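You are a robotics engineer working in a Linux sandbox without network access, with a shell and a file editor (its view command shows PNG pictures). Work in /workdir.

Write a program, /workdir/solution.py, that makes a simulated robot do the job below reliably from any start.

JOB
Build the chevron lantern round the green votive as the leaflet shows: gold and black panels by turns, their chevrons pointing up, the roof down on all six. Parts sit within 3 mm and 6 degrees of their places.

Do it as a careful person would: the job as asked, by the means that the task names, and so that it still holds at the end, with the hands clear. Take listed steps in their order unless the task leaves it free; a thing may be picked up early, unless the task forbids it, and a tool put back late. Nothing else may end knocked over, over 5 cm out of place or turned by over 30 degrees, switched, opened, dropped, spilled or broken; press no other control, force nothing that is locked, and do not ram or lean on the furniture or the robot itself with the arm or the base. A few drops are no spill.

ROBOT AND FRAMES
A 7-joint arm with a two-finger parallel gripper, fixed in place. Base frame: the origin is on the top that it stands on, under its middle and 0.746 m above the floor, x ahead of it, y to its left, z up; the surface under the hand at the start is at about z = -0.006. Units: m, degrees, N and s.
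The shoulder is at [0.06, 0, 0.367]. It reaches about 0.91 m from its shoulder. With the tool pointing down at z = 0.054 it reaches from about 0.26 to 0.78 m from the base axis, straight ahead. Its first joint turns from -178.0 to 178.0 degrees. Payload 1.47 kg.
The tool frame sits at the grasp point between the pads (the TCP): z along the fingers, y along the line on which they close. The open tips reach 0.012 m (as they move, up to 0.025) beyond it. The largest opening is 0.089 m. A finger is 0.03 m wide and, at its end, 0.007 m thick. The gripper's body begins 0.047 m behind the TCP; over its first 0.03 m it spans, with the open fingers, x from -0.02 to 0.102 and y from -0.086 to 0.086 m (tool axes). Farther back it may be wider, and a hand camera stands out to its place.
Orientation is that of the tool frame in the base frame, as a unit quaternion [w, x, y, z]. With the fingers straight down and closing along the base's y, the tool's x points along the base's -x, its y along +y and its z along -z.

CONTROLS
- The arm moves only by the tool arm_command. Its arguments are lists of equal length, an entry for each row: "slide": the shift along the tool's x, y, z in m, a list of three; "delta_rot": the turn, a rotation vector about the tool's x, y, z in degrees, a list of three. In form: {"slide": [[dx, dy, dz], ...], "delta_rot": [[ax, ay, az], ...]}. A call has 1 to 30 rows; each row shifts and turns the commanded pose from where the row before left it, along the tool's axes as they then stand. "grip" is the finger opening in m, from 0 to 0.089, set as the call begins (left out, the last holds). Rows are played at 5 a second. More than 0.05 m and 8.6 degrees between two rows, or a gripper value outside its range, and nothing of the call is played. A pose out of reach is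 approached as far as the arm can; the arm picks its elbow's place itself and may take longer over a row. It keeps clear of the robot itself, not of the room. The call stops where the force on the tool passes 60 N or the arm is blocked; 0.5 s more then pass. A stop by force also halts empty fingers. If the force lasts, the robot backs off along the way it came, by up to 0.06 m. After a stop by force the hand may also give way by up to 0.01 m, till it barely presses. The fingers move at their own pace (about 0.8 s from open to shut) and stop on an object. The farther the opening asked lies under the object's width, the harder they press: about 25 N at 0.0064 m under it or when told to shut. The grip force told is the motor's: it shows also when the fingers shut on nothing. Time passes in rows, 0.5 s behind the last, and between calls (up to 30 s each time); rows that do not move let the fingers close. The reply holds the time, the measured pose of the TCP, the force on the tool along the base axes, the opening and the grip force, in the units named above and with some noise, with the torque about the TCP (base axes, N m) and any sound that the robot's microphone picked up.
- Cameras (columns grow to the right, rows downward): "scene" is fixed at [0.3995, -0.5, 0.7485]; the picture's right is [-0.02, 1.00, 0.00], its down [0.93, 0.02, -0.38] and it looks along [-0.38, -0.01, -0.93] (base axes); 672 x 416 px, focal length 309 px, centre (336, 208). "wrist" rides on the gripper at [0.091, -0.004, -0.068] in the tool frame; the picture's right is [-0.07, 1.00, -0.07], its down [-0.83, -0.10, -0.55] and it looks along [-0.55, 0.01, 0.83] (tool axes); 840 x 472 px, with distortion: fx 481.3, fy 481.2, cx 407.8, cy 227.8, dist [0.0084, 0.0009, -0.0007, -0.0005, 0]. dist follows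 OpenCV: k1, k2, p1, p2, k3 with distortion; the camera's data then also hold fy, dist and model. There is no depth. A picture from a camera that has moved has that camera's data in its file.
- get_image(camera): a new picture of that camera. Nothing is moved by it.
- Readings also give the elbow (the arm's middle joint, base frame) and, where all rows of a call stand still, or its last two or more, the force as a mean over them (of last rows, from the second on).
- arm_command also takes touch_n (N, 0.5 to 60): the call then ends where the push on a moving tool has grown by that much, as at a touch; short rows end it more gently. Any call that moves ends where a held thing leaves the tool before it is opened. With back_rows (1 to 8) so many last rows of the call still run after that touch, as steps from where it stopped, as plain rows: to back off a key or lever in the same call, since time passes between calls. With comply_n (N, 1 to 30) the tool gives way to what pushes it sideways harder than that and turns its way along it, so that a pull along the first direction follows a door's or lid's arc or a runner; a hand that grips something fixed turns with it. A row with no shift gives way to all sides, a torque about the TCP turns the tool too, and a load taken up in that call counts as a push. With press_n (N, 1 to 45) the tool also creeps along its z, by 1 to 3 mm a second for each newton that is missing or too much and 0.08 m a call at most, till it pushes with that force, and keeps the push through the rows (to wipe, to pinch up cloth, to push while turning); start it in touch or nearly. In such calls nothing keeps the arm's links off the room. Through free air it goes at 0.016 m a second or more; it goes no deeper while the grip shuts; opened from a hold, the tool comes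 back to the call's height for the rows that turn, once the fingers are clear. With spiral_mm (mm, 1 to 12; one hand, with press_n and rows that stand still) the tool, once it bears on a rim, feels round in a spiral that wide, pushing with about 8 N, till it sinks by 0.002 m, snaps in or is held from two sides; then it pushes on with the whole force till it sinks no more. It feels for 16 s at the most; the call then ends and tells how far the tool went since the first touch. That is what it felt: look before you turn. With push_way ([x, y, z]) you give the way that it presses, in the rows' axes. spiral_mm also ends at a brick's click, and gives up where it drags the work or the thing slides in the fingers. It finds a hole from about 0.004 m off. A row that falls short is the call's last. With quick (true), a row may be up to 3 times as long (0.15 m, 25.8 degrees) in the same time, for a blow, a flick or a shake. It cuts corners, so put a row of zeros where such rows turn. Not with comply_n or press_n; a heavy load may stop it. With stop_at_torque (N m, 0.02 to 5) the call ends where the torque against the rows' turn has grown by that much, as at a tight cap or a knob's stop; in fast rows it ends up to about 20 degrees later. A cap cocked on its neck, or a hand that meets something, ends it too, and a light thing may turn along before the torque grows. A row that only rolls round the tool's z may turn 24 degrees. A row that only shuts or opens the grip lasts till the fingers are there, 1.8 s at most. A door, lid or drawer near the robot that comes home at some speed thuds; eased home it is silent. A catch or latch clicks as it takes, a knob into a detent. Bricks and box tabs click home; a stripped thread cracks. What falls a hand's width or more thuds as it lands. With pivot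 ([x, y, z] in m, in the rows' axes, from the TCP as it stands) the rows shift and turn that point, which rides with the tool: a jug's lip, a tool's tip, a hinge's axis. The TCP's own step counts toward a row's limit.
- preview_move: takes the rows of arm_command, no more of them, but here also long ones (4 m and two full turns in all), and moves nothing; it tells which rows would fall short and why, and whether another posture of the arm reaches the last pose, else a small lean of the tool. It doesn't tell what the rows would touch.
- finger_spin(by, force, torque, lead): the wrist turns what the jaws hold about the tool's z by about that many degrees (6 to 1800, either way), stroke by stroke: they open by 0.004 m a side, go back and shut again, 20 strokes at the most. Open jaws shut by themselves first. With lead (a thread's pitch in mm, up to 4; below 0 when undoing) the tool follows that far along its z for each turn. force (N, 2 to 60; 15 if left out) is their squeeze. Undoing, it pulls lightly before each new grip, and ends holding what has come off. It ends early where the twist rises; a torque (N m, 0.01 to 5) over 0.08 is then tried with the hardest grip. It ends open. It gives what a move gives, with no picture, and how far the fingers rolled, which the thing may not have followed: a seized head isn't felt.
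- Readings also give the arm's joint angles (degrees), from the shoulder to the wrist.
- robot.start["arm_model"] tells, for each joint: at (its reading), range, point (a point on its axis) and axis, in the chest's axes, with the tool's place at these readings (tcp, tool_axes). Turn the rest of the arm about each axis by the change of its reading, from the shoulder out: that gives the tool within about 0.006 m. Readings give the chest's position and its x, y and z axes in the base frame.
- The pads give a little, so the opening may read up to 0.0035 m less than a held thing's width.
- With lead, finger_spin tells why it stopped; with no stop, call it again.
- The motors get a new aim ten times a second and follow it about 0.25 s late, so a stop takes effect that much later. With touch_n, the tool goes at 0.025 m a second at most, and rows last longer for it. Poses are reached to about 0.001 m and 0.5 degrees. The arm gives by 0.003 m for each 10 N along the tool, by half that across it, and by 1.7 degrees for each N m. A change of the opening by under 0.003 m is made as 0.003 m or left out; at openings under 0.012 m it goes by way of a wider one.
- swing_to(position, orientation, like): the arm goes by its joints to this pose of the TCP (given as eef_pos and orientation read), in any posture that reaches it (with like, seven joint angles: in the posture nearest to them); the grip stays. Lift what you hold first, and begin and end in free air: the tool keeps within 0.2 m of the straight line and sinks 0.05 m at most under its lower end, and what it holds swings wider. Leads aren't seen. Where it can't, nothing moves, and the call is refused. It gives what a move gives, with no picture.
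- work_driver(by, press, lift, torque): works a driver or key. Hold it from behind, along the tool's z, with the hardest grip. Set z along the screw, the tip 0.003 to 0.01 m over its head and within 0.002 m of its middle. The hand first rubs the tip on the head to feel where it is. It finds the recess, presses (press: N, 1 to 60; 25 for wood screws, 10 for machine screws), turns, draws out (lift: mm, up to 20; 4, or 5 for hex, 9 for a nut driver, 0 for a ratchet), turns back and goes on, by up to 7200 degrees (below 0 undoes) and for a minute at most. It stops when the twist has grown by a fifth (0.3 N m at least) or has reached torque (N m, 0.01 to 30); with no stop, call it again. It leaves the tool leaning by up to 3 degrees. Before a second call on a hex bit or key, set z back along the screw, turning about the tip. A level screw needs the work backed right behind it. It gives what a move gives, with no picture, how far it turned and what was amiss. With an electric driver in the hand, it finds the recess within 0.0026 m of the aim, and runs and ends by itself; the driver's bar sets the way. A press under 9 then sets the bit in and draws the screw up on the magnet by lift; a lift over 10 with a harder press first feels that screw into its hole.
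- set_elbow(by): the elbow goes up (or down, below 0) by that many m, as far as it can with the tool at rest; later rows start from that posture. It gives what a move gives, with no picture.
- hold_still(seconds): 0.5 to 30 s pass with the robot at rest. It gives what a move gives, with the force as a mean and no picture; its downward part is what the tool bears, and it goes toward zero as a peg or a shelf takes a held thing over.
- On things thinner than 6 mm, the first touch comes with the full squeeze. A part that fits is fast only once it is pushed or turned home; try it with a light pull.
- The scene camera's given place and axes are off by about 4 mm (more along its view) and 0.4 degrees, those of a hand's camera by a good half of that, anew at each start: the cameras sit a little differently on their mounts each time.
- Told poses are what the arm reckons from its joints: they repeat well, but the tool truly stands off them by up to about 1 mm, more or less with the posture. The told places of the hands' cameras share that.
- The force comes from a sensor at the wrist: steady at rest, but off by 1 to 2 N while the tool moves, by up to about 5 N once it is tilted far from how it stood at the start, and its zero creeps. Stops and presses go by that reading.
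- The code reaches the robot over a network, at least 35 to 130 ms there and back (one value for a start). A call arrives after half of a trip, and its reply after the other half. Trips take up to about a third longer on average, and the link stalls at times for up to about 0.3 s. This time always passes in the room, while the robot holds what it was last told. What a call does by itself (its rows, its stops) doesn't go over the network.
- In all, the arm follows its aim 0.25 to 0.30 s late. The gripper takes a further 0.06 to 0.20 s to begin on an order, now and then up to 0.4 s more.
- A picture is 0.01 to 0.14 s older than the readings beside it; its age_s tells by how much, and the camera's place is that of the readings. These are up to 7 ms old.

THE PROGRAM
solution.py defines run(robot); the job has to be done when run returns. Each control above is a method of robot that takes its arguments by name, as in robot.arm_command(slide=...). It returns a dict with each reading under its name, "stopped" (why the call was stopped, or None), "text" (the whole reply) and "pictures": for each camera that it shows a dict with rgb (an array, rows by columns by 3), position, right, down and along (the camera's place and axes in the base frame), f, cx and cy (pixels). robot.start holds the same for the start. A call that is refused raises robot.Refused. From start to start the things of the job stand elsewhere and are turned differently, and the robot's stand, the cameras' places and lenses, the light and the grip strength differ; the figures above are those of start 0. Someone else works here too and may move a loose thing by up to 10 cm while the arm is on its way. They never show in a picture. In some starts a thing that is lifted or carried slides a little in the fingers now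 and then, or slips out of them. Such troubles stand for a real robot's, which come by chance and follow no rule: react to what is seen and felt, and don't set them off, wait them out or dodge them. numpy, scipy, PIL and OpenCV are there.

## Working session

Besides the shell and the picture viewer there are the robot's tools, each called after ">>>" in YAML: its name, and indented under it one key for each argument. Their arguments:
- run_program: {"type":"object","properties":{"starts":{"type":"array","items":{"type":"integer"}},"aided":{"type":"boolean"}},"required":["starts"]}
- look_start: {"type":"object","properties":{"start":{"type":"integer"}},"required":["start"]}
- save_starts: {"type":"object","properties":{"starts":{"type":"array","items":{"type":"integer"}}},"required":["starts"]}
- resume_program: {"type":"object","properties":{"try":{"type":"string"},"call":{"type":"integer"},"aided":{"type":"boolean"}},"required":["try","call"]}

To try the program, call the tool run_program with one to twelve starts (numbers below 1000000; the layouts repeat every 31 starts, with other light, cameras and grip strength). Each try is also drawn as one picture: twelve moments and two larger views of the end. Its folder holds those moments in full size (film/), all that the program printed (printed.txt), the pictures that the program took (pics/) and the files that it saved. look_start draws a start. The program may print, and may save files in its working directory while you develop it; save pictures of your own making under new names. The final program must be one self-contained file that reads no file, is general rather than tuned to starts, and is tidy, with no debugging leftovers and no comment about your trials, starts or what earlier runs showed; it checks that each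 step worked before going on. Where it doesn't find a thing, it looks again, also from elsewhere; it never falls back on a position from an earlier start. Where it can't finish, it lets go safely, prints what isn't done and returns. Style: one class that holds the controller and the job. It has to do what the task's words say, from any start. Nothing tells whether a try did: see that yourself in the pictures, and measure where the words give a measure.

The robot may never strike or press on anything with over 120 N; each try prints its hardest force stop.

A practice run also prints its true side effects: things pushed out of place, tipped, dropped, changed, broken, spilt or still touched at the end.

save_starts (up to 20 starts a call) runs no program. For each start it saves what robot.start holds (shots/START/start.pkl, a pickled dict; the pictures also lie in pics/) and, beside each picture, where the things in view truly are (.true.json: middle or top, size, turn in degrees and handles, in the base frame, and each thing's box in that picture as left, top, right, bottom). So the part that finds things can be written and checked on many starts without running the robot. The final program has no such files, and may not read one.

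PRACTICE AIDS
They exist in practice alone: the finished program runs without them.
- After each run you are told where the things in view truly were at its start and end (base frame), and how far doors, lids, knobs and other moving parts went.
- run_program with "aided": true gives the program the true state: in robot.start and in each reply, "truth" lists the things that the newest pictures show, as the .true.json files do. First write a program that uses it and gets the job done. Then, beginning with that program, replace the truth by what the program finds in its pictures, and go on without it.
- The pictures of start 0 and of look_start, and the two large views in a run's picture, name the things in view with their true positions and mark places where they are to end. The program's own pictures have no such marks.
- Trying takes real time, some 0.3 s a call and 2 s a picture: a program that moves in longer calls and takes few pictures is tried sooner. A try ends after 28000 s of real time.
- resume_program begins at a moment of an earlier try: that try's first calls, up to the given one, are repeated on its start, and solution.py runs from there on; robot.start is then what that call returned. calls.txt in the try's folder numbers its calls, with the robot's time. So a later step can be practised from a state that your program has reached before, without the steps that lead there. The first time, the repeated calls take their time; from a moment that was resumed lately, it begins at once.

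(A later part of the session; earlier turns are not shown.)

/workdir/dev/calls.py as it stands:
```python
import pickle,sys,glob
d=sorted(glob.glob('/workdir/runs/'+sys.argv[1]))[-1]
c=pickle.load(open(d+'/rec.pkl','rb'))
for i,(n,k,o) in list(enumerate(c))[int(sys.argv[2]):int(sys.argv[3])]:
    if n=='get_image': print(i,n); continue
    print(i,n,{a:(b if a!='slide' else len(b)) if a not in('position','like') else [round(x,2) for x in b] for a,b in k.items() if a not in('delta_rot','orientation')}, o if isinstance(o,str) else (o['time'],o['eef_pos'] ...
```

```bash
cd /workdir && sed -n 421,900p src/f_ctl.py; cat mk.sh dev/dbg.py dev/ev.py
```

```text
        log('votive down at', mm(difference(hand(0), self.tool)))  #DBG
        if not touched or self.tool[2, 3] > hand(0.008)[2, 3]:
            raise RuntimeError("the votive did not enter its seat")
        self.draw_base_near()
        self.release()
        self.seated = True
        self.note("base", self.parts["base"])
        view = self.hover("base", lambda: self.lookout(self.parts["base"].pose))
        votive = fit([view], self.parts["votive"], [0.002, 0.002, 0.001, 0, 0, 0, 0])
        log('seated votive', show(votive), mm(difference(self.parts["votive"].pose, votive.pose)))  #DBG

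    # -- panels

    def pick_panel(self, slot):
        """Takes a panel by its faces out of the holder."""
        def foot(flip):
            return self.parts["holder"].pose @ self.slots("holder")[slot] @ turn(z=flip)

        def hand(flip, lean, along=0.0):
            depth = min(0.016, 0.037 + 0.0019 * lean)
            return foot(flip) @ shift(along, 0, PANEL_H * self.size - depth) @ turn(x=180) @ turn(y=lean)

        def grasp():
            flips = sorted((0, 180), key=lambda flip: abs(self.twist(hand(flip, 0))))
            for lean, flip in product((0, -5, 5, -10, 10, -15, 15, -20, 20, 30), flips):
                pose = hand(flip, lean)
                if abs(self.twist(pose)) < 125 and self.has_room(pose) and self.reaches(pose, shift(z=0.055) @ pose):
                    return flip, lean
            raise RuntimeError("a panel is out of reach")

        view = self.hover("holder", lambda: shift(z=0.055) @ hand(*grasp()), grip=0.02)
        panel, (flip, lean) = self.see_panel(view, "holder", slot), grasp()
        log('pick', slot, self.racked[slot][0], 'lean', lean, 'yellow %.2f' % yellowness(view, panel, []))  #DBG
        if panel.support < PANEL.enough:
            raise RuntimeError("a panel is not in its place in the holder")
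        along = difference(foot(flip), panel.pose @ shift(z=PANEL_H * self.size))[0]
        if self.feel(hand(flip, lean, along), speed=0.025) or self.see_panel(self.look(), "holder", slot).support < 0.3:
            raise RuntimeError("the panel is not between the fingers")
        self.clasp(body(PANEL, foot(flip) @ shift(x=along)), PANEL_T * self.size)
        self.load.colour = self.racked.pop(slot)[0]
        self.move(shift(z=0.025) @ self.aim, speed=0.03, rest=0)

    def insert_panel(self, slot):
        """Puts the held panel into a slot of the base, one corner first.

        Tipped, and set back along the slot, the panel sinks till its lower edge meets the slot's
        rear end. That touch tells its height. It then slides forward, straightens and goes down.
        """
        corner, depth = [PANEL_W * self.size / 2, 0, 0], (BASE_H - SLOT_FLOOR) * self.size

        def hand(along, height, tip=0.0, flip=None):
            seat = self.parts["base"].pose @ self.slots("base")[slot] @ turn(z=side if flip is None else flip)
            return self.carrying(seat @ shift(along, 0, depth + height) @ about(corner, turn(y=tip)))

        side = min((0, 180), key=lambda flip: abs(self.twist(hand(0, 0, 0, flip))) + 180 * (not self.reaches(hand(0, 0, 5, flip))))
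        for play in (0.0025, 0.0025, 0.004, 0.006):
            self.hover("base", lambda: hand(0, 0.04))
            self.move(hand(-play, 0.034, 5), spin=15, rest=0)
            if self.feel(hand(-play, -0.008, 5), speed=0.008, force=2.5):
                slid = self.tool[2, 3] - hand(-play, -0.004 * self.size, 5)[2, 3]
                log(' slid %.1f' % (slid * 1000), self.force)  #DBG
                self.load.pose = self.load.pose @ shift(z=-slid)
                self.move(hand(-play, -0.0025, 5), hand(play - 0.0012, -0.0025, 5), speed=0.006, rest=0)
                touched = self.feel(hand(play - 0.0012, -0.007, 2), hand(play - 0.0025, -0.011),
                                    hand(play - 0.0025, -depth - 0.008), force=4)
                log(' down at', mm(difference(hand(0, -depth), self.tool)), self.force, self.joints)  #DBG
                if touched and self.tool[2, 3] < hand(0, 0.002 - depth)[2, 3]:
                    return
                self.load.pose = self.load.pose @ shift(z=slid)
            log('! insertion failed', mm(difference(hand(0, 0), self.tool)))  #DBG
            self.rise(0.025)
        raise RuntimeError("a panel does not go into its slot")

    def place_panel(self, slot, colour):
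        sources = [i for i, (c, _) in self.racked.items() if c == colour]
        self.pick_panel(max(sources, key=lambda i: self.radius(self.panels("holder")[i].pose)))
        self.insert_panel(slot)
        self.release()
        self.standing[slot] = (colour, self.slots("base")[slot])
        view = self.look()
        self.refit(view, "base")
        panel = self.see_panel(view, "base", slot)
        self.standing[slot] = (colour, np.linalg.inv(self.parts["base"].pose) @ panel.pose)

    # -- roof

    def roof_grasp(self):
        pose = self.parts["roof"].pose
        flats = sorted(wrap(heading(pose[:3, 0]) - self.bearing(pose), 60) + np.arange(-60, 61, 60), key=abs)
        options = [*product(sorted(range(-20, 41, 4), key=abs), flats), *product((40, 44, 48), flats[0] * np.array([0.6, 0.3, 0]))]
        for lean, twist in options:
            facing, slant = self.bearing(pose) + 180 + twist, np.sin(np.radians(lean))
            tips = apply(turn(z=facing), [-0.004 * slant, 0, ROOF_NECK * self.size + 0.002 + 0.012 * abs(slant)])
            hand = hand_pose(pose[:3, 3] + tips, facing, lean) @ shift(z=-tip_reach(2 * CHIMNEY * self.size))
            if self.has_room(hand, "roof") and self.reaches(hand, shift(z=0.045) @ hand):
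                log('  roof lean', lean, 'twist %.0f flat %.0f' % (twist, flats[0]))  #DBG
                return hand
        raise RuntimeError("the roof is out of reach")

    def place_roof(self):
        self.take("roof", self.roof_grasp, 2 * CHIMNEY * self.size, 0.062)
        self.look()
        top = (SLOT_FLOOR + PANEL_H) * self.size

        def hand(height, i):
            return self.carrying(self.parts["base"].pose @ turn(z=60.0 * i) @ shift(z=top + height))

        i = min(range(6), key=lambda i: abs(self.twist(hand(0, i))))
        self.travel(hand(0.035, i))
        self.look()
        self.move(hand(0.02, i), speed=0.05, rest=0)
        self.feel(hand(-0.018, i), speed=0.008, force=5)
        log('roof down at', mm(difference(hand(0, i) @ self.load.pose, self.tool @ self.load.pose)), self.force, self.joints)  #DBG
        seat = hand(-GROOVE_DEPTH * self.size, i) @ self.load.pose
        self.release()
        roof = fit([self.look()], body(ROOF, seat, self.size), [0.003, 0.003, 0.003, 2, 2, 2, 0], (), (14, 10, 6, 4, 3))
        log('roof sits', show(roof), mm(difference(seat, roof.pose)))  #DBG

    # -- the job

    def attempt(self, step, *arguments):
        for tries_left in range(3, -1, -1):
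            try:
                return step(*arguments)
            except RuntimeError as setback:
                log('! setback t%.0f' % self.reply['time'], step.__name__, setback)  #DBG
                if self.load or not tries_left or ('slipped' in str(setback) and step == self.place_panel):
                    raise
                self.release()

    def build(self):
        self.unfold()
        self.attempt(self.calibrate)
        self.attempt(self.survey_holder)
        self.attempt(self.place_votive)
        for colour, slots in (("gold", (0, 2, 4)), ("black", (1, 3, 5))):
            for slot in slots:
                self.attempt(self.place_panel, slot, colour)
        self.attempt(self.place_roof)


def run(robot):
    LanternBuilder(robot).build()
#!/bin/bash
cd /workdir
if [ "$1" = final ]; then cat src/[a-z]_*.py | grep -v '#DBG' > solution.py; else cat src/[a-z]_*.py dev/dbg.py $1 > solution.py; fi
python3 -c "import solution"


import pickle, traceback
np.set_printoptions(suppress=True, linewidth=200)
LOG = []
def log(*a): LOG.append(' '.join(' '.join(str(x).split()) if i else str(x) for i, x in enumerate(a)))
def mm(d): return (d * [1000, 1000, 1000, 1, 1, 1]).round(2)
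def show(b): return '%s yaw %.2f tilt %.2f k %.4f sup %.2f seen %.2f rms %.2f'%(np.round(b.pose[:3,3]*1000,1),heading(b.pose[:3,0]),tilt_of(b.pose),b.size,b.support,b.seen,getattr(b,'rms',0))
class Rec:
    def __init__(s, r): s.r = r; s.start = r.start; s.Refused = r.Refused; s.calls = [('start', {}, s.pack(r.start))]
    def pack(s, o):
        o = dict(o); o['pictures'] = {k: {**v, 'rgb': cv2.imencode('.png', np.asarray(v['rgb']))[1]} for k, v in o.get('pictures', {}).items()}; return o
    def __getattr__(s, n):
        def f(**kw):
            try: o = getattr(s.r, n)(**kw)
            except s.Refused as e:
                s.calls.append((n, kw, str(e))); log('REFUSED', n, e); raise
            s.calls.append((n, kw, s.pack(o)))
            if n == 'get_image': log('#%d %s' % (len(s.calls) - 1, kw['camera']))
            return o
        return f
_run = run
def run(robot):
    r = Rec(robot)
    try: _run(r)
    except Exception:
        log(traceback.format_exc()); print(traceback.format_exc().strip().split('\n')[-1][:120])
    open('log.txt', 'w').write('\n'.join(LOG) + '\n'); pickle.dump(r.calls, open('rec.pkl', 'wb'))
import pickle,sys,glob,numpy as np
def judge(T):
    b=[t for t in T if t['name']=='lantern base']
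    if not b: return 'no base in truth'
    b=b[0]; k=b['size'][0]/0.14318; c=np.array(b['centre'][:2]); z=b['foot_top_z'][0]; out=[]; ok=True
    P=[]
    for t in T:
        d=np.array(t['centre'][:2])-c; r=np.linalg.norm(d); h=(t['foot_top_z'][0]-z)
        if t['name']=='green votive':
            g=r<0.003 and abs(h-0.009*k)<0.002 and t['tilt']<3; ok&=g; out.append('vot r%.1f h%.1f t%d'%(r*1e3,(h-0.009*k)*1e3,t['tilt']))
        elif t['name']=='lantern roof':
            g=r<0.003 and abs(h-0.105*k)<0.0025 and t['tilt']<3; ok&=g; out.append('roof r%.1f h%.1f t%d y%.0f'%(r*1e3,(h-0.105*k)*1e3,t['tilt'],(t['yaw']-b['yaw']+30)%60-30))
        elif 'chevron panel' in t['name']:
            g=abs(r-0.047*k)<0.003 and abs(h-0.006*k)<0.002 and t['tilt']<5; ok&=g
            P.append((np.arctan2(d[1],d[0]),t['name'][0]+('%d'%t['tilt'] if g else '!(r%.0f h%.0f t%d)'%(r*1e3,h*1e3,t['tilt']))))
    P=[p for _,p in sorted(P)]
    ok&=len(P)==6 and all(P[i][0]!=P[i-1][0] for i in range(6)) and len(out)==2
    return ('OK  ' if ok else 'BAD ')+' | '.join(out)+' | '+' '.join(P)
for d in sorted(glob.glob('/workdir/runs/*'))[-int(sys.argv[1]):]:
    try: c=pickle.load(open(d+'/rec.pkl','rb'))
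    except Exception as e: print(d,e); continue
    R=[o for _,_,o in c if isinstance(o,dict)]
    T=[o['truth'] for o in R if 'truth' in o]
    L=open(d+'/log.txt').read().strip().split('\n')
    print(d.split('/')[-1], 't%.0f'%[o['time'] for o in R if 'time' in o][-1], judge(T[-1]) if T else 'unaided')
    for l in L:
        if l.startswith(('!','REFUSED','Runtime','Refused')) or 'Error' in l: print('      ',l[:170])
```

```bash
cd /workdir && ./mk.sh && grep -v '^  look' runs/016_start1/log.txt | tail -22 | cut -c1-200 && python3 dev/calls.py '016_start1' 66 73 300
```

```text
    self.attempt(self.place_panel, slot, colour)
    ~~~~~~~~~~~~^^^^^^^^^^^^^^^^^^^^^^^^^^^^^^^^
  File "solution.py", line 1008, in attempt
    return step(*arguments)
  File "solution.py", line 961, in place_panel
    self.insert_panel(slot)
    ~~~~~~~~~~~~~~~~~^^^^^^
  File "solution.py", line 941, in insert_panel
    self.hover("base", lambda: hand(0, 0.04))
    ~~~~~~~~~~^^^^^^^^^^^^^^^^^^^^^^^^^^^^^^^
  File "solution.py", line 772, in hover
    self.travel(plan(), **options)
    ~~~~~~~~~~~^^^^^^^^^^^^^^^^^^^
  File "solution.py", line 640, in travel
    self.move(*way, pose, **options)
    ~~~~~~~~~^^^^^^^^^^^^^^^^^^^^^^^
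  File "solution.py", line 613, in move
    stopped = self.play(poses, speed, spin, rest, **options)
  File "solution.py", line 609, in play
    raise RuntimeError("a part slipped out of the fingers")
RuntimeError: a part slipped out of the fingers

66 arm_command {'slide': 12, 'grip': 0.02} (129.0, [0.066, -0.2115, 0.1564], [-75.3, -25.1, -14.4, 170.9, -10.8, 44.1, -0.3], [-0.2, 0.0, 0.5], 0.0201) time: 129.0
eef_pos: [0.066, -0.2115, 0.1564]
orientation: [-0.057, 0.768, -0.634, -0.067]
force: [-0.2, 0.0, 0.5]
mean force: [-0.06, -0.28, -0.07]
torque: [-0.02, -0.01, -0.01]
finger_gap: 0.0201
grip_force: 0.1
joint angles: [-75.3, -25.1, -14.4, 170.9, -10.8, 44.1, -0.3]
elbow: [0.028, 0.072, 0.
67 get_image
68 arm_command {'slide': 12, 'touch_n': 3.0} (132.2, [0.0677, -0.2129, 0.1021], [-73.0, -8.7, -16.3, 171.8, -9.0, 26.8, -1.4], [-0.4, -0.2, 0.5], 0.0201) time: 132.2
eef_pos: [0.0677, -0.2129, 0.1021]
orientation: [-0.057, 0.768, -0.634, -0.067]
force: [-0.4, -0.2, 0.5]
torque: [0.01, -0.04, -0.01]
finger_gap: 0.0201
grip_force: 0.1
joint angles: [-73.0, -8.7, -16.3, 171.8, -9.0, 26.8, -1.4]
elbow: [0.048, -0.01, 0.6641]
joints allow a turn about the
69 get_image
70 arm_command {'slide': 2, 'grip': 0.0} (133.8, [0.0677, -0.2128, 0.102], [-73.1, -8.7, -16.2, 171.8, -9.1, 26.8, -1.4], [-0.3, 0.0, 0.5], 0.0031) time: 133.8
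eef_pos: [0.0677, -0.2128, 0.102]
orientation: [-0.057, 0.768, -0.634, -0.067]
force: [-0.3, 0.0, 0.5]
mean force: [-0.19, -0.16, 0.43]
torque: [-0.02, 0.0, -0.01]
finger_gap: 0.0031
grip_force: 24.8
joint angles: [-73.1, -8.7, -16.2, 171.8, -9.1, 26.8, -1.4]
elbow: [0.048, -0.01, 0.6641
71 arm_command {'slide': 5} (135.4, [0.0674, -0.2129, 0.1268], [-74.0, -16.5, -15.7, 171.5, -10.6, 34.8, -0.4], [-0.2, -0.2, -0.5], 0.0031) time: 135.4
eef_pos: [0.0674, -0.2129, 0.1268]
orientation: [-0.057, 0.768, -0.634, -0.067]
force: [-0.2, -0.2, -0.5]
torque: [0.03, 0.0, -0.02]
finger_gap: 0.0031
grip_force: 25.1
joint angles: [-74.0, -16.5, -15.7, 171.5, -10.6, 34.8, -0.4]
elbow: [0.0371, 0.0301, 0.662]
joints allow a turn about 
72 arm_command {'slide': 17} (137.2, [0.0687, -0.2148, 0.2583], [-89.0, -40.9, 2.4, 161.6, 0.3, 69.0, -8.0], [0.1, -0.6, 0.8], 0.0) time: 137.2
eef_pos: [0.0687, -0.2148, 0.2583]
orientation: [-0.055, 0.766, -0.637, -0.065]
force: [0.1, -0.6, 0.8]
torque: [0.08, 0.04, -0.01]
finger_gap: 0.0
grip_force: 22.7
joint angles: [-89.0, -40.9, 2.4, 161.6, 0.3, 69.0, -8.0]
elbow: [0.0599, 0.152, 0.6231]
joints allow a turn about the tool
```

>>> run_program:
  starts: [2,3,6,7,9,11,12,13,14,15,20,21]
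  aided: true

```text
start 2: the program ran to its end; ended at 300 s after 150 calls; force stops 0; side effects: none; picture: runs/017_start2/film.png
truly, at the start (base frame, m): green votive middle [0.689, -0.033, 0.031], turned 29.0 degrees; gold chevron panel middle [0.352, 0.178, 0.06], turned -8.0 degrees; black chevron panel middle [0.359, 0.232, 0.06], turned -8.0 degrees; gold chevron panel middle [0.438, 0.22, 0.06], turned -8.0 degrees; black chevron panel middle [0.43, 0.166, 0.06], turned -8.0 degrees; gold chevron panel middle [0.367, 0.286, 0.06], turned -8.0 degrees; black chevron panel middle [0.446, 0.275, 0.06], turned -8.0 degrees; lantern roof middle [0.838, 0.11, 0.03], turned 158.0 degrees; panel holder middle [0.399, 0.224, 0.01], turned -8.0 degrees; pump stem middle [0.224, 0.274, 0.074], turned 16.0 degrees; lantern base middle [0.671, 0.09, 0.01], turned 18.0 degrees; pump head middle [0.145, 0.163, 0.01], turned -7.0 degrees; pump holder middle [0.195, 0.266, 0.027], turned 16.0 degrees
truly, at the end (base frame, m): green votive middle [0.673, 0.091, 0.04], turned 40.0 degrees; black chevron panel middle [0.687, 0.046, 0.06], turned 18.0 degrees; gold chevron panel middle [0.64, 0.056, 0.06], turned -42.0 degrees; black chevron panel middle [0.626, 0.1, 0.06], turned 78.0 degrees; lantern roof middle [0.673, 0.091, 0.135], turned 138.0 degrees; lantern base middle [0.672, 0.091, 0.01], turned 18.0 degrees; lantern leaflet middle [0.699, 0.405, 0.125], turned -1.0 degrees; panel holder middle [0.399, 0.224, 0.01], turned -8.0 degrees

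start 3: the program ran to its end; ended at 302 s after 147 calls; force stops 0; side effects: none; picture: runs/017_start3/film.png
truly, at the start (base frame, m): green votive middle [0.573, 0.164, 0.025], turned 25.0 degrees; gold chevron panel middle [0.238, 0.221, 0.055], turned 17.0 degrees; black chevron panel middle [0.222, 0.275, 0.055], turned 17.0 degrees; gold chevron panel middle [0.3, 0.298, 0.055], turned 17.0 degrees; black chevron panel middle [0.316, 0.244, 0.055], turned 17.0 degrees; gold chevron panel middle [0.206, 0.329, 0.055], turned 17.0 degrees; black chevron panel middle [0.284, 0.352, 0.055], turned 17.0 degrees; lantern roof middle [0.711, 0.389, 0.024], turned 76.0 degrees; lantern leaflet middle [0.438, 0.577, 0.134], turned 8.0 degrees; panel holder middle [0.262, 0.284, 0.004], turned 17.0 degrees; pump stem middle [0.077, 0.348, 0.075], turned 45.0 degrees; lantern base middle [0.526, 0.35, 0.003], turned -22.0 degrees; pump stem middle [0.029, 0.301, 0.075], turned 45.0 degrees; pump holder middle [0.053, 0.325, 0.023], turned 45.0 degrees; pump head middle [0.091, 0.215, 0.004], turned -26.0 degrees
truly, at the end (base frame, m): green votive middle [0.528, 0.35, 0.034], turned 44.0 degrees; gold chevron panel middle [0.497, 0.388, 0.055], turned 38.0 degrees; gold chevron panel middle [0.508, 0.305, 0.055], turned -22.0 degrees; black chevron panel middle [0.479, 0.343, 0.055], turned 98.0 degrees; lantern roof middle [0.527, 0.35, 0.132], turned 98.0 degrees; lantern base middle [0.526, 0.35, 0.003], turned -22.0 degrees; lantern leaflet middle [0.438, 0.577, 0.134], turned 8.0 degrees; panel holder middle [0.262, 0.284, 0.004], turned 17.0 degrees

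start 6: the program ran to its end; ended at 314 s after 158 calls; force stops 0; side effects: none; picture: runs/017_start6/film.png
truly, at the start (base frame, m): green votive middle [0.784, 0.021, 0.031], turned 116.0 degrees; gold chevron panel middle [0.416, 0.218, 0.059], turned -24.0 degrees; black chevron panel middle [0.394, 0.168, 0.059], turned -24.0 degrees; gold chevron panel middle [0.466, 0.136, 0.059], turned -24.0 degrees; black chevron panel middle [0.488, 0.185, 0.059], turned -24.0 degrees; gold chevron panel middle [0.438, 0.267, 0.059], turned -24.0 degrees; black chevron panel middle [0.51, 0.235, 0.059], turned -24.0 degrees; lantern roof middle [0.871, 0.176, 0.03], turned -72.0 degrees; lantern base middle [0.582, 0.082, 0.009], turned 16.0 degrees; panel holder middle [0.451, 0.199, 0.01], turned -24.0 degrees; lantern leaflet middle [0.548, 0.391, 0.124], turned -12.0 degrees; pump head middle [0.22, 0.121, 0.01], turned -8.0 degrees; pump stem middle [0.251, 0.31, 0.078], turned -9.0 degrees
truly, at the end (base frame, m): green votive middle [0.582, 0.083, 0.039], turned 125.0 degrees; black chevron panel middle [0.613, 0.116, 0.059], turned -44.0 degrees; gold chevron panel middle [0.569, 0.127, 0.059], turned 16.0 degrees; black chevron panel middle [0.536, 0.093, 0.059], turned 76.0 degrees; lantern roof middle [0.582, 0.082, 0.133], turned -44.0 degrees; lantern base middle [0.582, 0.082, 0.009], turned 16.0 degrees; panel holder middle [0.451, 0.199, 0.01], turned -24.0 degrees; lantern leaflet middle [0.548, 0.391, 0.124], turned -12.0 degrees; pump stem middle [0.251, 0.31, 0.078], turned -9.0 degrees; pump head middle [0.22, 0.121, 0.01], turned -8.0 degrees

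start 7: the program ran to its end; ended at 300 s after 145 calls; force stops 0; side effects: none; picture: runs/017_start7/film.png
truly, at the start (base frame, m): green votive middle [0.523, 0.045, 0.026], turned -51.0 degrees; gold chevron panel middle [0.264, 0.224, 0.058], turned 18.0 degrees; black chevron panel middle [0.164, 0.254, 0.058], turned 18.0 degrees; gold chevron panel middle [0.246, 0.281, 0.058], turned 18.0 degrees; black chevron panel middle [0.182, 0.198, 0.058], turned 18.0 degrees; gold chevron panel middle [0.145, 0.31, 0.058], turned 18.0 degrees; black chevron panel middle [0.227, 0.337, 0.058], turned 18.0 degrees; lantern roof middle [0.693, 0.369, 0.025], turned -2.0 degrees; lantern base middle [0.422, 0.207, 0.003], turned -4.0 degrees; kitchen scale middle [0.82, -0.347, 0.171], turned -81.0 degrees
truly, at the end (base frame, m): gold chevron panel middle [0.381, 0.236, 0.058], turned 56.0 degrees; black chevron panel middle [0.426, 0.258, 0.058], turned -4.0 degrees; gold chevron panel middle [0.418, 0.157, 0.058], turned -4.0 degrees; black chevron panel middle [0.377, 0.185, 0.058], turned 116.0 degrees; lantern roof middle [0.423, 0.207, 0.138], turned -4.0 degrees; lantern base middle [0.422, 0.207, 0.003], turned -4.0 degrees; panel holder middle [0.206, 0.265, 0.004], turned 18.0 degrees; lantern leaflet middle [0.418, 0.575, 0.131], turned 9.0 degrees

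start 9: the program ran to its end; ended at 279 s after 144 calls; force stops 0; side effects: none; picture: runs/017_start9/film.png
truly, at the start (base frame, m): green votive middle [0.449, -0.255, 0.022], turned -138.0 degrees; gold chevron panel middle [0.332, -0.054, 0.05], turned -49.0 degrees; black chevron panel middle [0.282, 0.005, 0.05], turned -49.0 degrees; gold chevron panel middle [0.373, -0.019, 0.05], turned -49.0 degrees; black chevron panel middle [0.322, 0.039, 0.05], turned -49.0 degrees; gold chevron panel middle [0.292, -0.089, 0.05], turned -49.0 degrees; black chevron panel middle [0.242, -0.03, 0.05], turned -49.0 degrees; lantern roof middle [0.724, -0.119, 0.021], turned -96.0 degrees; panel holder middle [0.305, -0.026, 0.002], turned -49.0 degrees; lantern base middle [0.506, -0.103, 0.001], turned -36.0 degrees
truly, at the end (base frame, m): green votive middle [0.507, -0.104, 0.031], turned -118.0 degrees; gold chevron panel middle [0.488, -0.062, 0.05], turned 24.0 degrees; black chevron panel middle [0.461, -0.098, 0.05], turned -96.0 degrees; black chevron panel middle [0.533, -0.066, 0.05], turned -36.0 degrees; lantern roof middle [0.507, -0.104, 0.123], turned -96.0 degrees; lantern base middle [0.506, -0.103, 0.001], turned -36.0 degrees; panel holder middle [0.305, -0.026, 0.002], turned -49.0 degrees; lantern leaflet middle [0.733, 0.158, 0.116], turned -30.0 degrees; pump stem middle [0.258, 0.236, 0.079], turned -49.0 degrees

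start 11: the program ran to its end; ended at 288 s after 149 calls; force stops 0; side effects: none; picture: runs/017_start11/film.png
truly, at the start (base frame, m): green votive middle [0.65, 0.112, 0.028], turned 123.0 degrees; gold chevron panel middle [0.29, 0.254, 0.056], turned -23.0 degrees; black chevron panel middle [0.31, 0.302, 0.056], turned -23.0 degrees; gold chevron panel middle [0.379, 0.272, 0.056], turned -23.0 degrees; black chevron panel middle [0.331, 0.349, 0.056], turned -23.0 degrees; gold chevron panel middle [0.359, 0.225, 0.056], turned -23.0 degrees; black chevron panel middle [0.399, 0.319, 0.056], turned -23.0 degrees; lantern roof middle [0.677, 0.314, 0.027], turned 1.0 degrees; lantern base middle [0.522, 0.17, 0.008], turned 27.0 degrees
truly, at the end (base frame, m): gold chevron panel middle [0.502, 0.209, 0.056], turned 27.0 degrees; gold chevron panel middle [0.498, 0.134, 0.056], turned -33.0 degrees; black chevron panel middle [0.479, 0.172, 0.056], turned 87.0 degrees; lantern roof middle [0.523, 0.17, 0.126], turned 27.0 degrees; lantern base middle [0.522, 0.17, 0.008], turned 27.0 degrees; panel holder middle [0.344, 0.285, 0.009], turned -23.0 degrees; lantern leaflet middle [0.477, 0.502, 0.13], turned 1.0 degrees

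start 12: the program ran to its end; ended at 299 s after 154 calls; force stops 0; side effects: none; picture: runs/017_start12/film.png
truly, at the start (base frame, m): green votive middle [0.635, -0.336, 0.031], turned -72.0 degrees; gold chevron panel middle [0.397, -0.025, 0.061], turned 11.0 degrees; black chevron panel middle [0.375, 0.089, 0.061], turned 11.0 degrees; gold chevron panel middle [0.458, 0.105, 0.061], turned 11.0 degrees; black chevron panel middle [0.48, -0.008, 0.061], turned 11.0 degrees; gold chevron panel middle [0.386, 0.032, 0.061], turned 11.0 degrees; black chevron panel middle [0.469, 0.048, 0.061], turned 11.0 degrees; lantern roof middle [0.85, -0.242, 0.03], turned -49.0 degrees
truly, at the end (base frame, m): green votive middle [0.618, -0.124, 0.04], turned -55.0 degrees; gold chevron panel middle [0.589, -0.164, 0.061], turned -35.0 degrees; black chevron panel middle [0.646, -0.083, 0.061], turned -35.0 degrees; gold chevron panel middle [0.596, -0.079, 0.061], turned 25.0 degrees; black chevron panel middle [0.569, -0.119, 0.061], turned -95.0 degrees; lantern roof middle [0.618, -0.124, 0.14], turned -95.0 degrees; lantern base middle [0.618, -0.124, 0.008], turned -35.0 degrees; lantern leaflet middle [0.816, 0.078, 0.134], turned -32.0 degrees; panel holder middle [0.428, 0.038, 0.009], turned 11.0 degrees; pump stem middle [0.293, 0.157, 0.085], turned -55.0 degrees

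start 13: the program ran to its end; ended at 202 s after 103 calls; force stops 0; side effects: none; picture: runs/017_start13/film.png
truly, at the start (base frame, m): green votive middle [0.646, 0.254, 0.027], turned -63.0 degrees; gold chevron panel middle [0.31, 0.34, 0.054], turned 33.0 degrees; black chevron panel middle [0.253, 0.426, 0.054], turned 33.0 degrees; gold chevron panel middle [0.372, 0.381, 0.054], turned 33.0 degrees; black chevron panel middle [0.344, 0.424, 0.054], turned 33.0 degrees; gold chevron panel middle [0.281, 0.383, 0.054], turned 33.0 degrees; black chevron panel middle [0.315, 0.467, 0.054], turned 33.0 degrees; lantern roof middle [0.79, 0.381, 0.026], turned 130.0 degrees; pump stem middle [0.101, 0.384, 0.079], turned -3.0 degrees; pump head middle [0.181, 0.285, 0.009], turned 6.0 degrees; panel holder middle [0.314, 0.402, 0.007], turned 33.0 degrees; pump holder middle [0.067, 0.386, 0.027], turned -3.0 degrees; pump head middle [0.055, 0.246, 0.009], turned 18.0 degrees; lantern base middle [0.507, 0.41, 0.007], turned 48.0 degrees
truly, at the end (base frame, m): gold chevron panel middle [0.55, 0.424, 0.054], turned 107.0 degrees; black chevron panel middle [0.253, 0.426, 0.054], turned 33.0 degrees; gold chevron panel middle [0.475, 0.439, 0.054], turned 47.0 degrees; black chevron panel middle [0.423, 0.445, 0.009], turned 136.0 degrees; lantern roof middle [0.79, 0.381, 0.026], turned 130.0 degrees; panel holder middle [0.314, 0.402, 0.007], turned 33.0 degrees; pump stem middle [0.101, 0.384, 0.079], turned -3.0 degrees; lantern base middle [0.507, 0.411, 0.007], turned 47.0 degrees; pump head middle [0.181, 0.285, 0.009], turned 6.0 degrees; pump stem middle [0.034, 0.388, 0.079], turned -3.0 degrees; pump holder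 middle [0.067, 0.386, 0.027], turned -3.0 degrees; lantern leaflet middle [0.563, 0.674, 0.122], turned 7.0 degrees; pump head middle [0.055, 0.246, 0.009], turned 18.0 degrees
RuntimeError: a part slipped out of the fingers

start 14: the program ran to its end; ended at 296 s after 145 calls; force stops 0; side effects: none; picture: runs/017_start14/film.png
truly, at the start (base frame, m): green votive middle [0.653, 0.224, 0.03], turned 12.0 degrees; gold chevron panel middle [0.233, 0.308, 0.06], turned 4.0 degrees; black chevron panel middle [0.229, 0.365, 0.06], turned 4.0 degrees; gold chevron panel middle [0.308, 0.428, 0.06], turned 4.0 degrees; black chevron panel middle [0.225, 0.422, 0.06], turned 4.0 degrees; gold chevron panel middle [0.316, 0.314, 0.06], turned 4.0 degrees; black chevron panel middle [0.312, 0.371, 0.06], turned 4.0 degrees; lantern roof middle [0.655, 0.392, 0.029], turned 35.0 degrees; pump stem middle [0.035, 0.319, 0.08], turned 10.0 degrees; pump holder middle [0.003, 0.314, 0.028], turned 10.0 degrees; panel holder middle [0.271, 0.366, 0.009], turned 4.0 degrees; soap set leaflet middle [-0.252, 0.493, 0.125], turned 14.0 degrees; lantern leaflet middle [0.418, 0.6, 0.125], turned 11.0 degrees
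truly, at the end (base frame, m): gold chevron panel middle [0.441, 0.385, 0.06], turned 45.0 degrees; black chevron panel middle [0.428, 0.338, 0.06], turned 105.0 degrees; gold chevron panel middle [0.462, 0.304, 0.06], turned -15.0 degrees; black chevron panel middle [0.509, 0.315, 0.06], turned 45.0 degrees; lantern roof middle [0.474, 0.35, 0.138], turned 45.0 degrees; lantern base middle [0.475, 0.35, 0.008], turned -15.0 degrees; lantern leaflet middle [0.418, 0.6, 0.125], turned 11.0 degrees; panel holder middle [0.271, 0.366, 0.009], turned 4.0 degrees

start 15: the program ran to its end; ended at 104 s after 55 calls; force stops 0; side effects: none; picture: runs/017_start15/film.png
truly, at the start (base frame, m): green votive middle [0.379, 0.294, 0.026], turned 136.0 degrees; gold chevron panel middle [0.713, 0.117, 0.056], turned 179.0 degrees; black chevron panel middle [0.714, 0.175, 0.056], turned 179.0 degrees; gold chevron panel middle [0.628, 0.062, 0.056], turned 179.0 degrees; black chevron panel middle [0.711, 0.06, 0.056], turned 179.0 degrees; gold chevron panel middle [0.63, 0.176, 0.056], turned 179.0 degrees; black chevron panel middle [0.629, 0.119, 0.056], turned 179.0 degrees; lantern roof middle [0.228, 0.139, 0.025], turned 168.0 degrees; lantern base middle [0.448, 0.12, 0.004], turned -135.0 degrees; lantern leaflet middle [0.519, -0.195, 0.122], turned 173.0 degrees; panel holder middle [0.671, 0.121, 0.004], turned 179.0 degrees
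truly, at the end (base frame, m): green votive middle [0.449, 0.121, 0.036], turned 111.0 degrees; gold chevron panel middle [0.413, 0.154, 0.056], turned -135.0 degrees; black chevron panel middle [0.714, 0.175, 0.056], turned 179.0 degrees; gold chevron panel middle [0.628, 0.062, 0.056], turned 179.0 degrees; black chevron panel middle [0.711, 0.06, 0.056], turned 179.0 degrees; gold chevron panel middle [0.544, 0.17, 0.008], turned 51.0 degrees; black chevron panel middle [0.629, 0.119, 0.056], turned 179.0 degrees; lantern roof middle [0.228, 0.139, 0.025], turned 168.0 degrees; panel holder middle [0.671, 0.121, 0.004], turned 179.0 degrees; lantern base middle [0.448, 0.12, 0.004], turned -135.0 degrees; pump head middle [0.821, 0.091, 0.004], turned 168.0 degrees; pump holder middle [0.857, -0.073, 0.022], turned 141.0 degrees; pump head middle [0.941, 0.07, 0.004], turned -173.0 degrees; lantern leaflet middle [0.519, -0.195, 0.122], turned 173.0 degrees
RuntimeError: a part slipped out of the fingers

start 20: the program ran to its end; ended at 173 s after 94 calls; force stops 1, the hardest at 68 N; side effects: none; picture: runs/017_start20/film.png
truly, at the start (base frame, m): green votive middle [0.594, -0.162, 0.025], turned 174.0 degrees; gold chevron panel middle [0.372, -0.022, 0.052], turned -3.0 degrees; black chevron panel middle [0.375, 0.029, 0.052], turned -3.0 degrees; gold chevron panel middle [0.45, 0.025, 0.052], turned -3.0 degrees; black chevron panel middle [0.378, 0.081, 0.052], turned -3.0 degrees; gold chevron panel middle [0.447, -0.026, 0.052], turned -3.0 degrees; black chevron panel middle [0.453, 0.077, 0.052], turned -3.0 degrees; lantern roof middle [0.756, -0.023, 0.024], turned -3.0 degrees; panel holder middle [0.412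, 0.025, 0.005], turned -3.0 degrees; lantern base middle [0.587, 0.02, 0.005], turned -33.0 degrees; lantern leaflet middle [0.7, 0.279, 0.136], turned -13.0 degrees; pump stem middle [0.185, 0.238, 0.075], turned -21.0 degrees; pump head middle [0.17, 0.049, 0.006], turned 8.0 degrees
truly, at the end (base frame, m): green votive middle [0.594, -0.162, 0.025], turned 174.0 degrees; gold chevron panel middle [0.372, -0.022, 0.052], turned -3.0 degrees; black chevron panel middle [0.375, 0.029, 0.052], turned -3.0 degrees; gold chevron panel middle [0.45, 0.025, 0.052], turned -3.0 degrees; black chevron panel middle [0.378, 0.081, 0.052], turned -3.0 degrees; gold chevron panel middle [0.447, -0.026, 0.052], turned -3.0 degrees; black chevron panel middle [0.453, 0.077, 0.052], turned -3.0 degrees; lantern roof middle [0.756, -0.023, 0.024], turned -3.0 degrees; lantern leaflet middle [0.7, 0.279, 0.136], turned -13.0 degrees; lantern base middle [0.587, 0.02, 0.005], turned -33.0 degrees
RuntimeError: the votive was not found

start 21: the program ran to its end; ended at 285 s after 145 calls; force stops 0; side effects: none; picture: runs/017_start21/film.png
truly, at the start (base frame, m): green votive middle [0.476, 0.115, 0.029], turned -95.0 degrees; gold chevron panel middle [0.256, 0.321, 0.06], turned 21.0 degrees; black chevron panel middle [0.178, 0.292, 0.06], turned 21.0 degrees; gold chevron panel middle [0.277, 0.267, 0.06], turned 21.0 degrees; black chevron panel middle [0.218, 0.183, 0.06], turned 21.0 degrees; gold chevron panel middle [0.198, 0.237, 0.06], turned 21.0 degrees; black chevron panel middle [0.297, 0.213, 0.06], turned 21.0 degrees; lantern roof middle [0.645, 0.267, 0.028], turned -88.0 degrees; pump stem middle [0.051, 0.315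, 0.082], turned -5.0 degrees; lantern leaflet middle [0.426, 0.543, 0.125], turned 7.0 degrees; panel holder middle [0.238, 0.25, 0.007], turned 21.0 degrees; pump holder middle [0.016, 0.319, 0.028], turned -5.0 degrees; pump head middle [0.068, 0.19, 0.008], turned 20.0 degrees; lantern base middle [0.476, 0.246, 0.007], turned -28.0 degrees
truly, at the end (base frame, m): gold chevron panel middle [0.452, 0.29, 0.06], turned 32.0 degrees; black chevron panel middle [0.504, 0.205, 0.06], turned 32.0 degrees; gold chevron panel middle [0.454, 0.204, 0.06], turned -28.0 degrees; black chevron panel middle [0.501, 0.292, 0.06], turned -28.0 degrees; black chevron panel middle [0.428, 0.246, 0.06], turned 92.0 degrees; lantern roof middle [0.477, 0.247, 0.139], turned -88.0 degrees; lantern base middle [0.478, 0.248, 0.007], turned -28.0 degrees; panel holder middle [0.238, 0.25, 0.007], turned 21.0 degrees; lantern leaflet middle [0.426, 0.543, 0.125], turned 7.0 degrees
```

```bash
cd /workdir && python3 dev/ev.py 12; grep -v '^  look' runs/017_start20/log.txt | cut -c1-220 | head -80
```

```text
017_start11 t288 OK  vot r1.0 h0.6 t0 | roof r1.0 h0.7 t0 y0 | g0 b0 g0 b0 g0 b0
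017_start12 t299 OK  vot r0.0 h-0.4 t0 | roof r0.0 h-0.0 t0 y0 | g0 b0 g0 b0 g0 b0
       ! not there roof
017_start13 t202 BAD vot r1.4 h-0.4 t0 | roof r284.6 h-98.3 t0 y23 | b1 g2 g2 g2 b!(r91 h0 t102) b!(r254 h5 t3)
       ! lost 201.5 [0.3474 0.4211 0.2456] stopped in row 5: the held thing left the tool; the commanded pose is now the measured one
       ! setback t202 place_panel a part slipped out of the fingers
           raise RuntimeError("a part slipped out of the fingers")
       RuntimeError: a part slipped out of the fingers
017_start14 t296 OK  vot r1.4 h0.7 t0 | roof r1.0 h0.5 t0 y0 | b0 g0 b0 g0 b0 g0
017_start15 t104 BAD vot r1.4 h-0.4 t0 | roof r220.8 h-109.3 t0 y3 | g!(r189 h6 t3) b!(r270 h6 t3) b!(r181 h6 t3) b!(r272 h6 t3) g!(r109 h6 t95) g0
       ! lost 103.8 [0.6308 0.1789 0.2488] stopped in row 4: the held thing left the tool; the commanded pose is now the measured one
       ! setback t104 place_panel a part slipped out of the fingers
           raise RuntimeError("a part slipped out of the fingers")
       RuntimeError: a part slipped out of the fingers
017_start2 t300 OK  vot r1.0 h0.0 t0 | roof r1.0 h0.1 t0 y0 | g0 b0 g0 b0 g0 b0
       ! insertion failed [ 6.63 0.2 6.33 0.21 -4.63 0.05]
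017_start20 t173 BAD vot r182.1 h-8.5 t0 | roof r174.4 h-99.0 t0 y-30 | g!(r219 h5 t3) g!(r147 h5 t2) b!(r146 h5 t3) b!(r218 h5 t3) b!(r212 h5 t3) g!(r137 h5 t3)
       ! setback t68 place_votive the votive was not found
       ! setback t87 place_votive the arm stopped: stopped in row 12: the force on the tool passed its limit at 68 N (the readings are from after the stop); the commanded pose i
       ! setback t131 place_votive the votive was not found
       ! setback t173 place_votive the votive was not found
           raise RuntimeError(f"the {name} was not found")
       RuntimeError: the votive was not found
017_start21 t285 OK  vot r1.0 h-0.5 t0 | roof r1.4 h-0.7 t0 y0 | b1 g0 b0 g1 b0 g0
017_start3 t302 OK  vot r2.0 h-0.2 t0 | roof r1.0 h-0.1 t0 y0 | b0 g0 b0 g0 b0 g0
017_start6 t314 OK  vot r1.0 h0.1 t0 | roof r0.0 h0.6 t0 y0 | g0 b0 g0 b0 g0 b0
017_start7 t300 OK  vot r0.0 h0.3 t0 | roof r1.0 h0.1 t0 y0 | b0 g0 b0 g0 b0 g0
017_start9 t279 OK  vot r1.4 h0.3 t0 | roof r1.4 h0.1 t0 y0 | g0 b0 g0 b0 g0 b0
  cand base [([0.585, 0.014], 0.77, 0.87), ([0.739, -0.042], 0.69, 0.73), ([0.523, 0.244], 0.29, 0.54), ([0.823, 0.165], 0.24, 0.45)]
#4 wrist
  cand base [([0.586, 0.018], 1.0, 1.0), ([0.752, -0.024], 0.63, 0.63), ([0.518, 0.268], 0.12, 0.24), ([0.459, -0.342], 0.07, 0.24)]
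found base [585.9 18.2 -5. ] yaw 26.80 tilt 0.00 k 0.9444 sup 1.00 seen 1.00 rms 0.20
#6 wrist
#8 wrist
#10 wrist
#12 wrist
reconciled [586.8 19.6 -6.1] yaw 26.79 tilt 0.00 k 0.9442 sup 0.00 seen 0.00 rms 0.00 [-0.69 -0.31 0.71 0. 0. 0. ]
calib [586.8 19.6 -5.6] yaw 27.05 tilt 0.00 k 0.9415 sup 0.97 seen 1.00 rms 0.24 [-0.28 -0.08 1.03 0.03 -0.07 -0.23]
  cand holder [([0.41, 0.022], 0.85, 0.97), ([0.407, -0.0], 0.46, 0.61), ([0.368, 0.021], 0.21, 0.39), ([0.218, 0.251], 0.17, 0.41)]
#14 wrist
  cand holder [([0.412, 0.024], 0.86, 0.87), ([0.41, -0.014], 0.34, 0.5), ([0.354, 0.027], 0.2, 0.37), ([0.415, 0.094], 0.17, 0.35)]
found holder [412.1 24.1 -5.8] yaw 86.69 tilt 0.00 k 0.9405 sup 0.87 seen 1.00 rms 0.50
   panel holder 0 sup 0.31 seen 0.77 [-0.15 0.24 0. 1.9 -0. 0.02]
   panel holder 1 sup 0.15 seen 0.78 [ 0.21 -0.31 0.01 -2.65 0. -0.01]
   panel holder 2 sup 0.40 seen 0.79 [ 0.43 0.13 -0.03 2.47 0.01 -0.01]
   panel holder 3 sup 0.28 seen 0.79 [-0.07 0.11 0. 1.52 -0. 0.02]
   panel holder 4 sup 0.15 seen 0.79 [-0.06 -0.29 0.01 -2.72 -0. -0.01]
   panel holder 5 sup 0.36 seen 0.80 [ 0.05 0.16 -0. 1.32 0. -0.01]
   panel holder 0 sup 0.67 seen 0.81 [-0.02 0.16 0.03 2.28 -0. 0. ]
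   panel holder 1 sup 0.84 seen 0.79 [-0.02 0.24 0.03 2.94 -0. 0.03]
   panel holder 2 sup 0.86 seen 0.80 [-0.09 0.3 0.01 2.7 -0. -0. ]
   panel holder 3 sup 0.75 seen 0.80 [-0.55 -0. 0.11 2.14 -0.01 -0.01]
   panel holder 4 sup 0.72 seen 0.78 [-0.42 -0.03 0.08 2.25 -0.01 -0.01]
   panel holder 5 sup 0.87 seen 0.79 [-0.51 0.26 -0. 2.78 -0.01 -0.04]
yellow [0.08 1.18 0.74 0.04 0.12 0.68]
  cand votive [([0.596, -0.165], 0.81, 0.81), ([-0.229, 0.332], 0.26, 0.49), ([-0.147, 0.766], 0.24, 0.41), ([0.805, 0.526], 0.18, 0.36)]
#16 wrist
  cand votive [([0.593, -0.163], 0.29, 0.75), ([0.668, 0.227], 0.15, 0.42), ([0.525, 0.213], 0.11, 0.35), ([0.48, 0.222], 0.0, 0.0)]
#18 wrist
  cand votive [([0.593, -0.163], 0.3, 0.74), ([0.651, 0.26], 0.12, 0.24)]
#19 scene
  cand votive [([0.595, -0.165], 0.78, 0.78), ([0.829, 0.584], 0.74, 0.92), ([-0.147, 0.766], 0.24, 0.4), ([-0.228, 0.327], 0.22, 0.39)]
#21 wrist
  cand votive [([0.593, -0.163], 0.39, 0.78), ([0.679, 0.246], 0.12, 0.35), ([0.482, 0.236], 0.07, 0.4), ([0.421, -0.33], 0.02, 0.18)]
#23 wrist
  cand votive [([0.662, 0.286], 0.2, 0.33), ([0.76, 0.302], 0.1, 0.23), ([0.837, 0.431], 0.07, 0.14), ([0.509, 0.458], 0.03, 0.21)]
#25 wrist
  cand votive [([0.594, -0.163], 0.78, 0.78)]
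#27 wrist
  cand votive [([0.593, -0.163], 0.83, 0.83), ([0.042, -0.189], 0.1, 0.58), ([0.648, -0.456], 0.0, 0.03)]
#29 wrist
  cand votive [([0.593, -0.163], 0.34, 0.78), ([0.333, 0.124], 0.04, 0.27), ([0.652, 0.248], 0.04, 0.76)]
#31 wrist
  cand votive [([0.659, 0.259], 0.25, 0.54), ([0.594, -0.162], 0.21, 0.81), ([0.052, 0.176], 0.06, 0.15), ([-0.084, 0.336], 0.0, 0.0)]
#33 wrist
  cand votive [([0.593, -0.162], 0.87, 0.87), ([0.693, 0.256], 0.2, 0.46), ([0.51, 0.458], 0.06, 0.16), ([0.632, -0.187], 0.03, 0.11)]
#35 wrist
  cand votive [([0.662, 0.286], 0.27, 0.4), ([0.656, 0.429], 0.07, 0.17), ([0.856, 0.424], 0.05, 0.13), ([0.541, 0.515], 0.03, 0.07)]
! setback t68 place_votive the votive was not found
  cand votive [([0.596, -0.165], 0.81, 0.81), ([-0.229, 0.332], 0.26, 0.49), ([-0.147, 0.766], 0.24, 0.41), ([0.805, 0.526], 0.18, 0.36)]
#39 wrist
  cand votive [([0.593, -0.163], 0.29, 0.76), ([0.669, 0.235], 0.14, 0.42), ([0.422, -0.325], 0.02, 0.21), ([0.48, 0.225], 0.02, 0.38)]
#41 wrist
  cand votive [([0.593, -0.163], 0.39, 0.74), ([0.401, -0.317], 0.04, 0.17)]
#42 scene
  cand votive [([0.595, -0.164], 0.78, 0.78), ([0.83, 0.585], 0.73, 0.9), ([-0.171, 0.984], 0.41, 0.62), ([-0.117, 0.811], 0.27, 0.45)]
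#44 wrist
  cand votive [([0.593, -0.163], 0.35, 0.79), ([0.667, 0.227], 0.15, 0.48), ([0.482, 0.248], 0.09, 0.42), ([0.422, -0.325], 0.02, 0.22)]
#46 wrist
  cand votive [([0.786, 0.346], 0.18, 0.4), ([0.654, 0.274], 0.16, 0.31), ([0.725, 0.281], 0.12, 0.25), ([0.812, 0.39], 0.1, 0.21)]
! setback t87 place_votive the arm stopped: stopped in row 12: the force on the tool passed its limit at 68 N (the readings are from after the stop); the commanded pose is now the measured one
  cand votive [([0.596, -0.165], 0.81, 0.81), ([-0.229, 0.332], 0.26, 0.49), ([-0.147, 0.766], 0.24, 0.41), ([0.805, 0.526], 0.18, 0.36)]
#52 wrist
  cand votive [([0.593, -0.163], 0.29, 0.76), ([0.654, 0.244], 0.15, 0.42), ([0.528, 0.221], 0.1, 0.29), ([0.474, 0.24], 0.0, 0.0)]
#54 wrist
  cand votive [([0.593, -0.163], 0.29, 0.71), ([0.676, 0.25], 0.08, 0.3), ([0.399, -0.328], 0.03, 0.29)]
#55 scene
  cand votive [([0.596, -0.165], 0.82, 0.82), ([0.829, 0.585], 0.75, 0.9), ([-0.118, 0.79], 0.29, 0.47), ([-0.228, 0.327], 0.22, 0.4)]
#57 wrist
  cand votive [([0.593, -0.163], 0.21, 0.77), ([0.525, 0.22], 0.1, 0.35), ([0.483, 0.248], 0.09, 0.46), ([0.467, -0.299], 0.03, 0.19)]
#59 wrist
  cand votive [([0.663, 0.286], 0.27, 0.42), ([0.786, 0.346], 0.16, 0.36), ([0.779, 0.395], 0.12, 0.26), ([0.548, 0.493], 0.07, 0.16)]
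#61 wrist
  cand votive [([0.593, -0.163], 0.82, 0.82), ([0.642, -0.145], 0.02, 0.11)]
#63 wrist
  cand votive [([0.593, -0.163], 0.8, 0.8), ([0.042, -0.188], 0.1, 0.63)]
#65 wrist
  cand votive [([0.593, -0.163], 0.29, 0.79), ([0.653, 0.247], 0.04, 0.71)]
```

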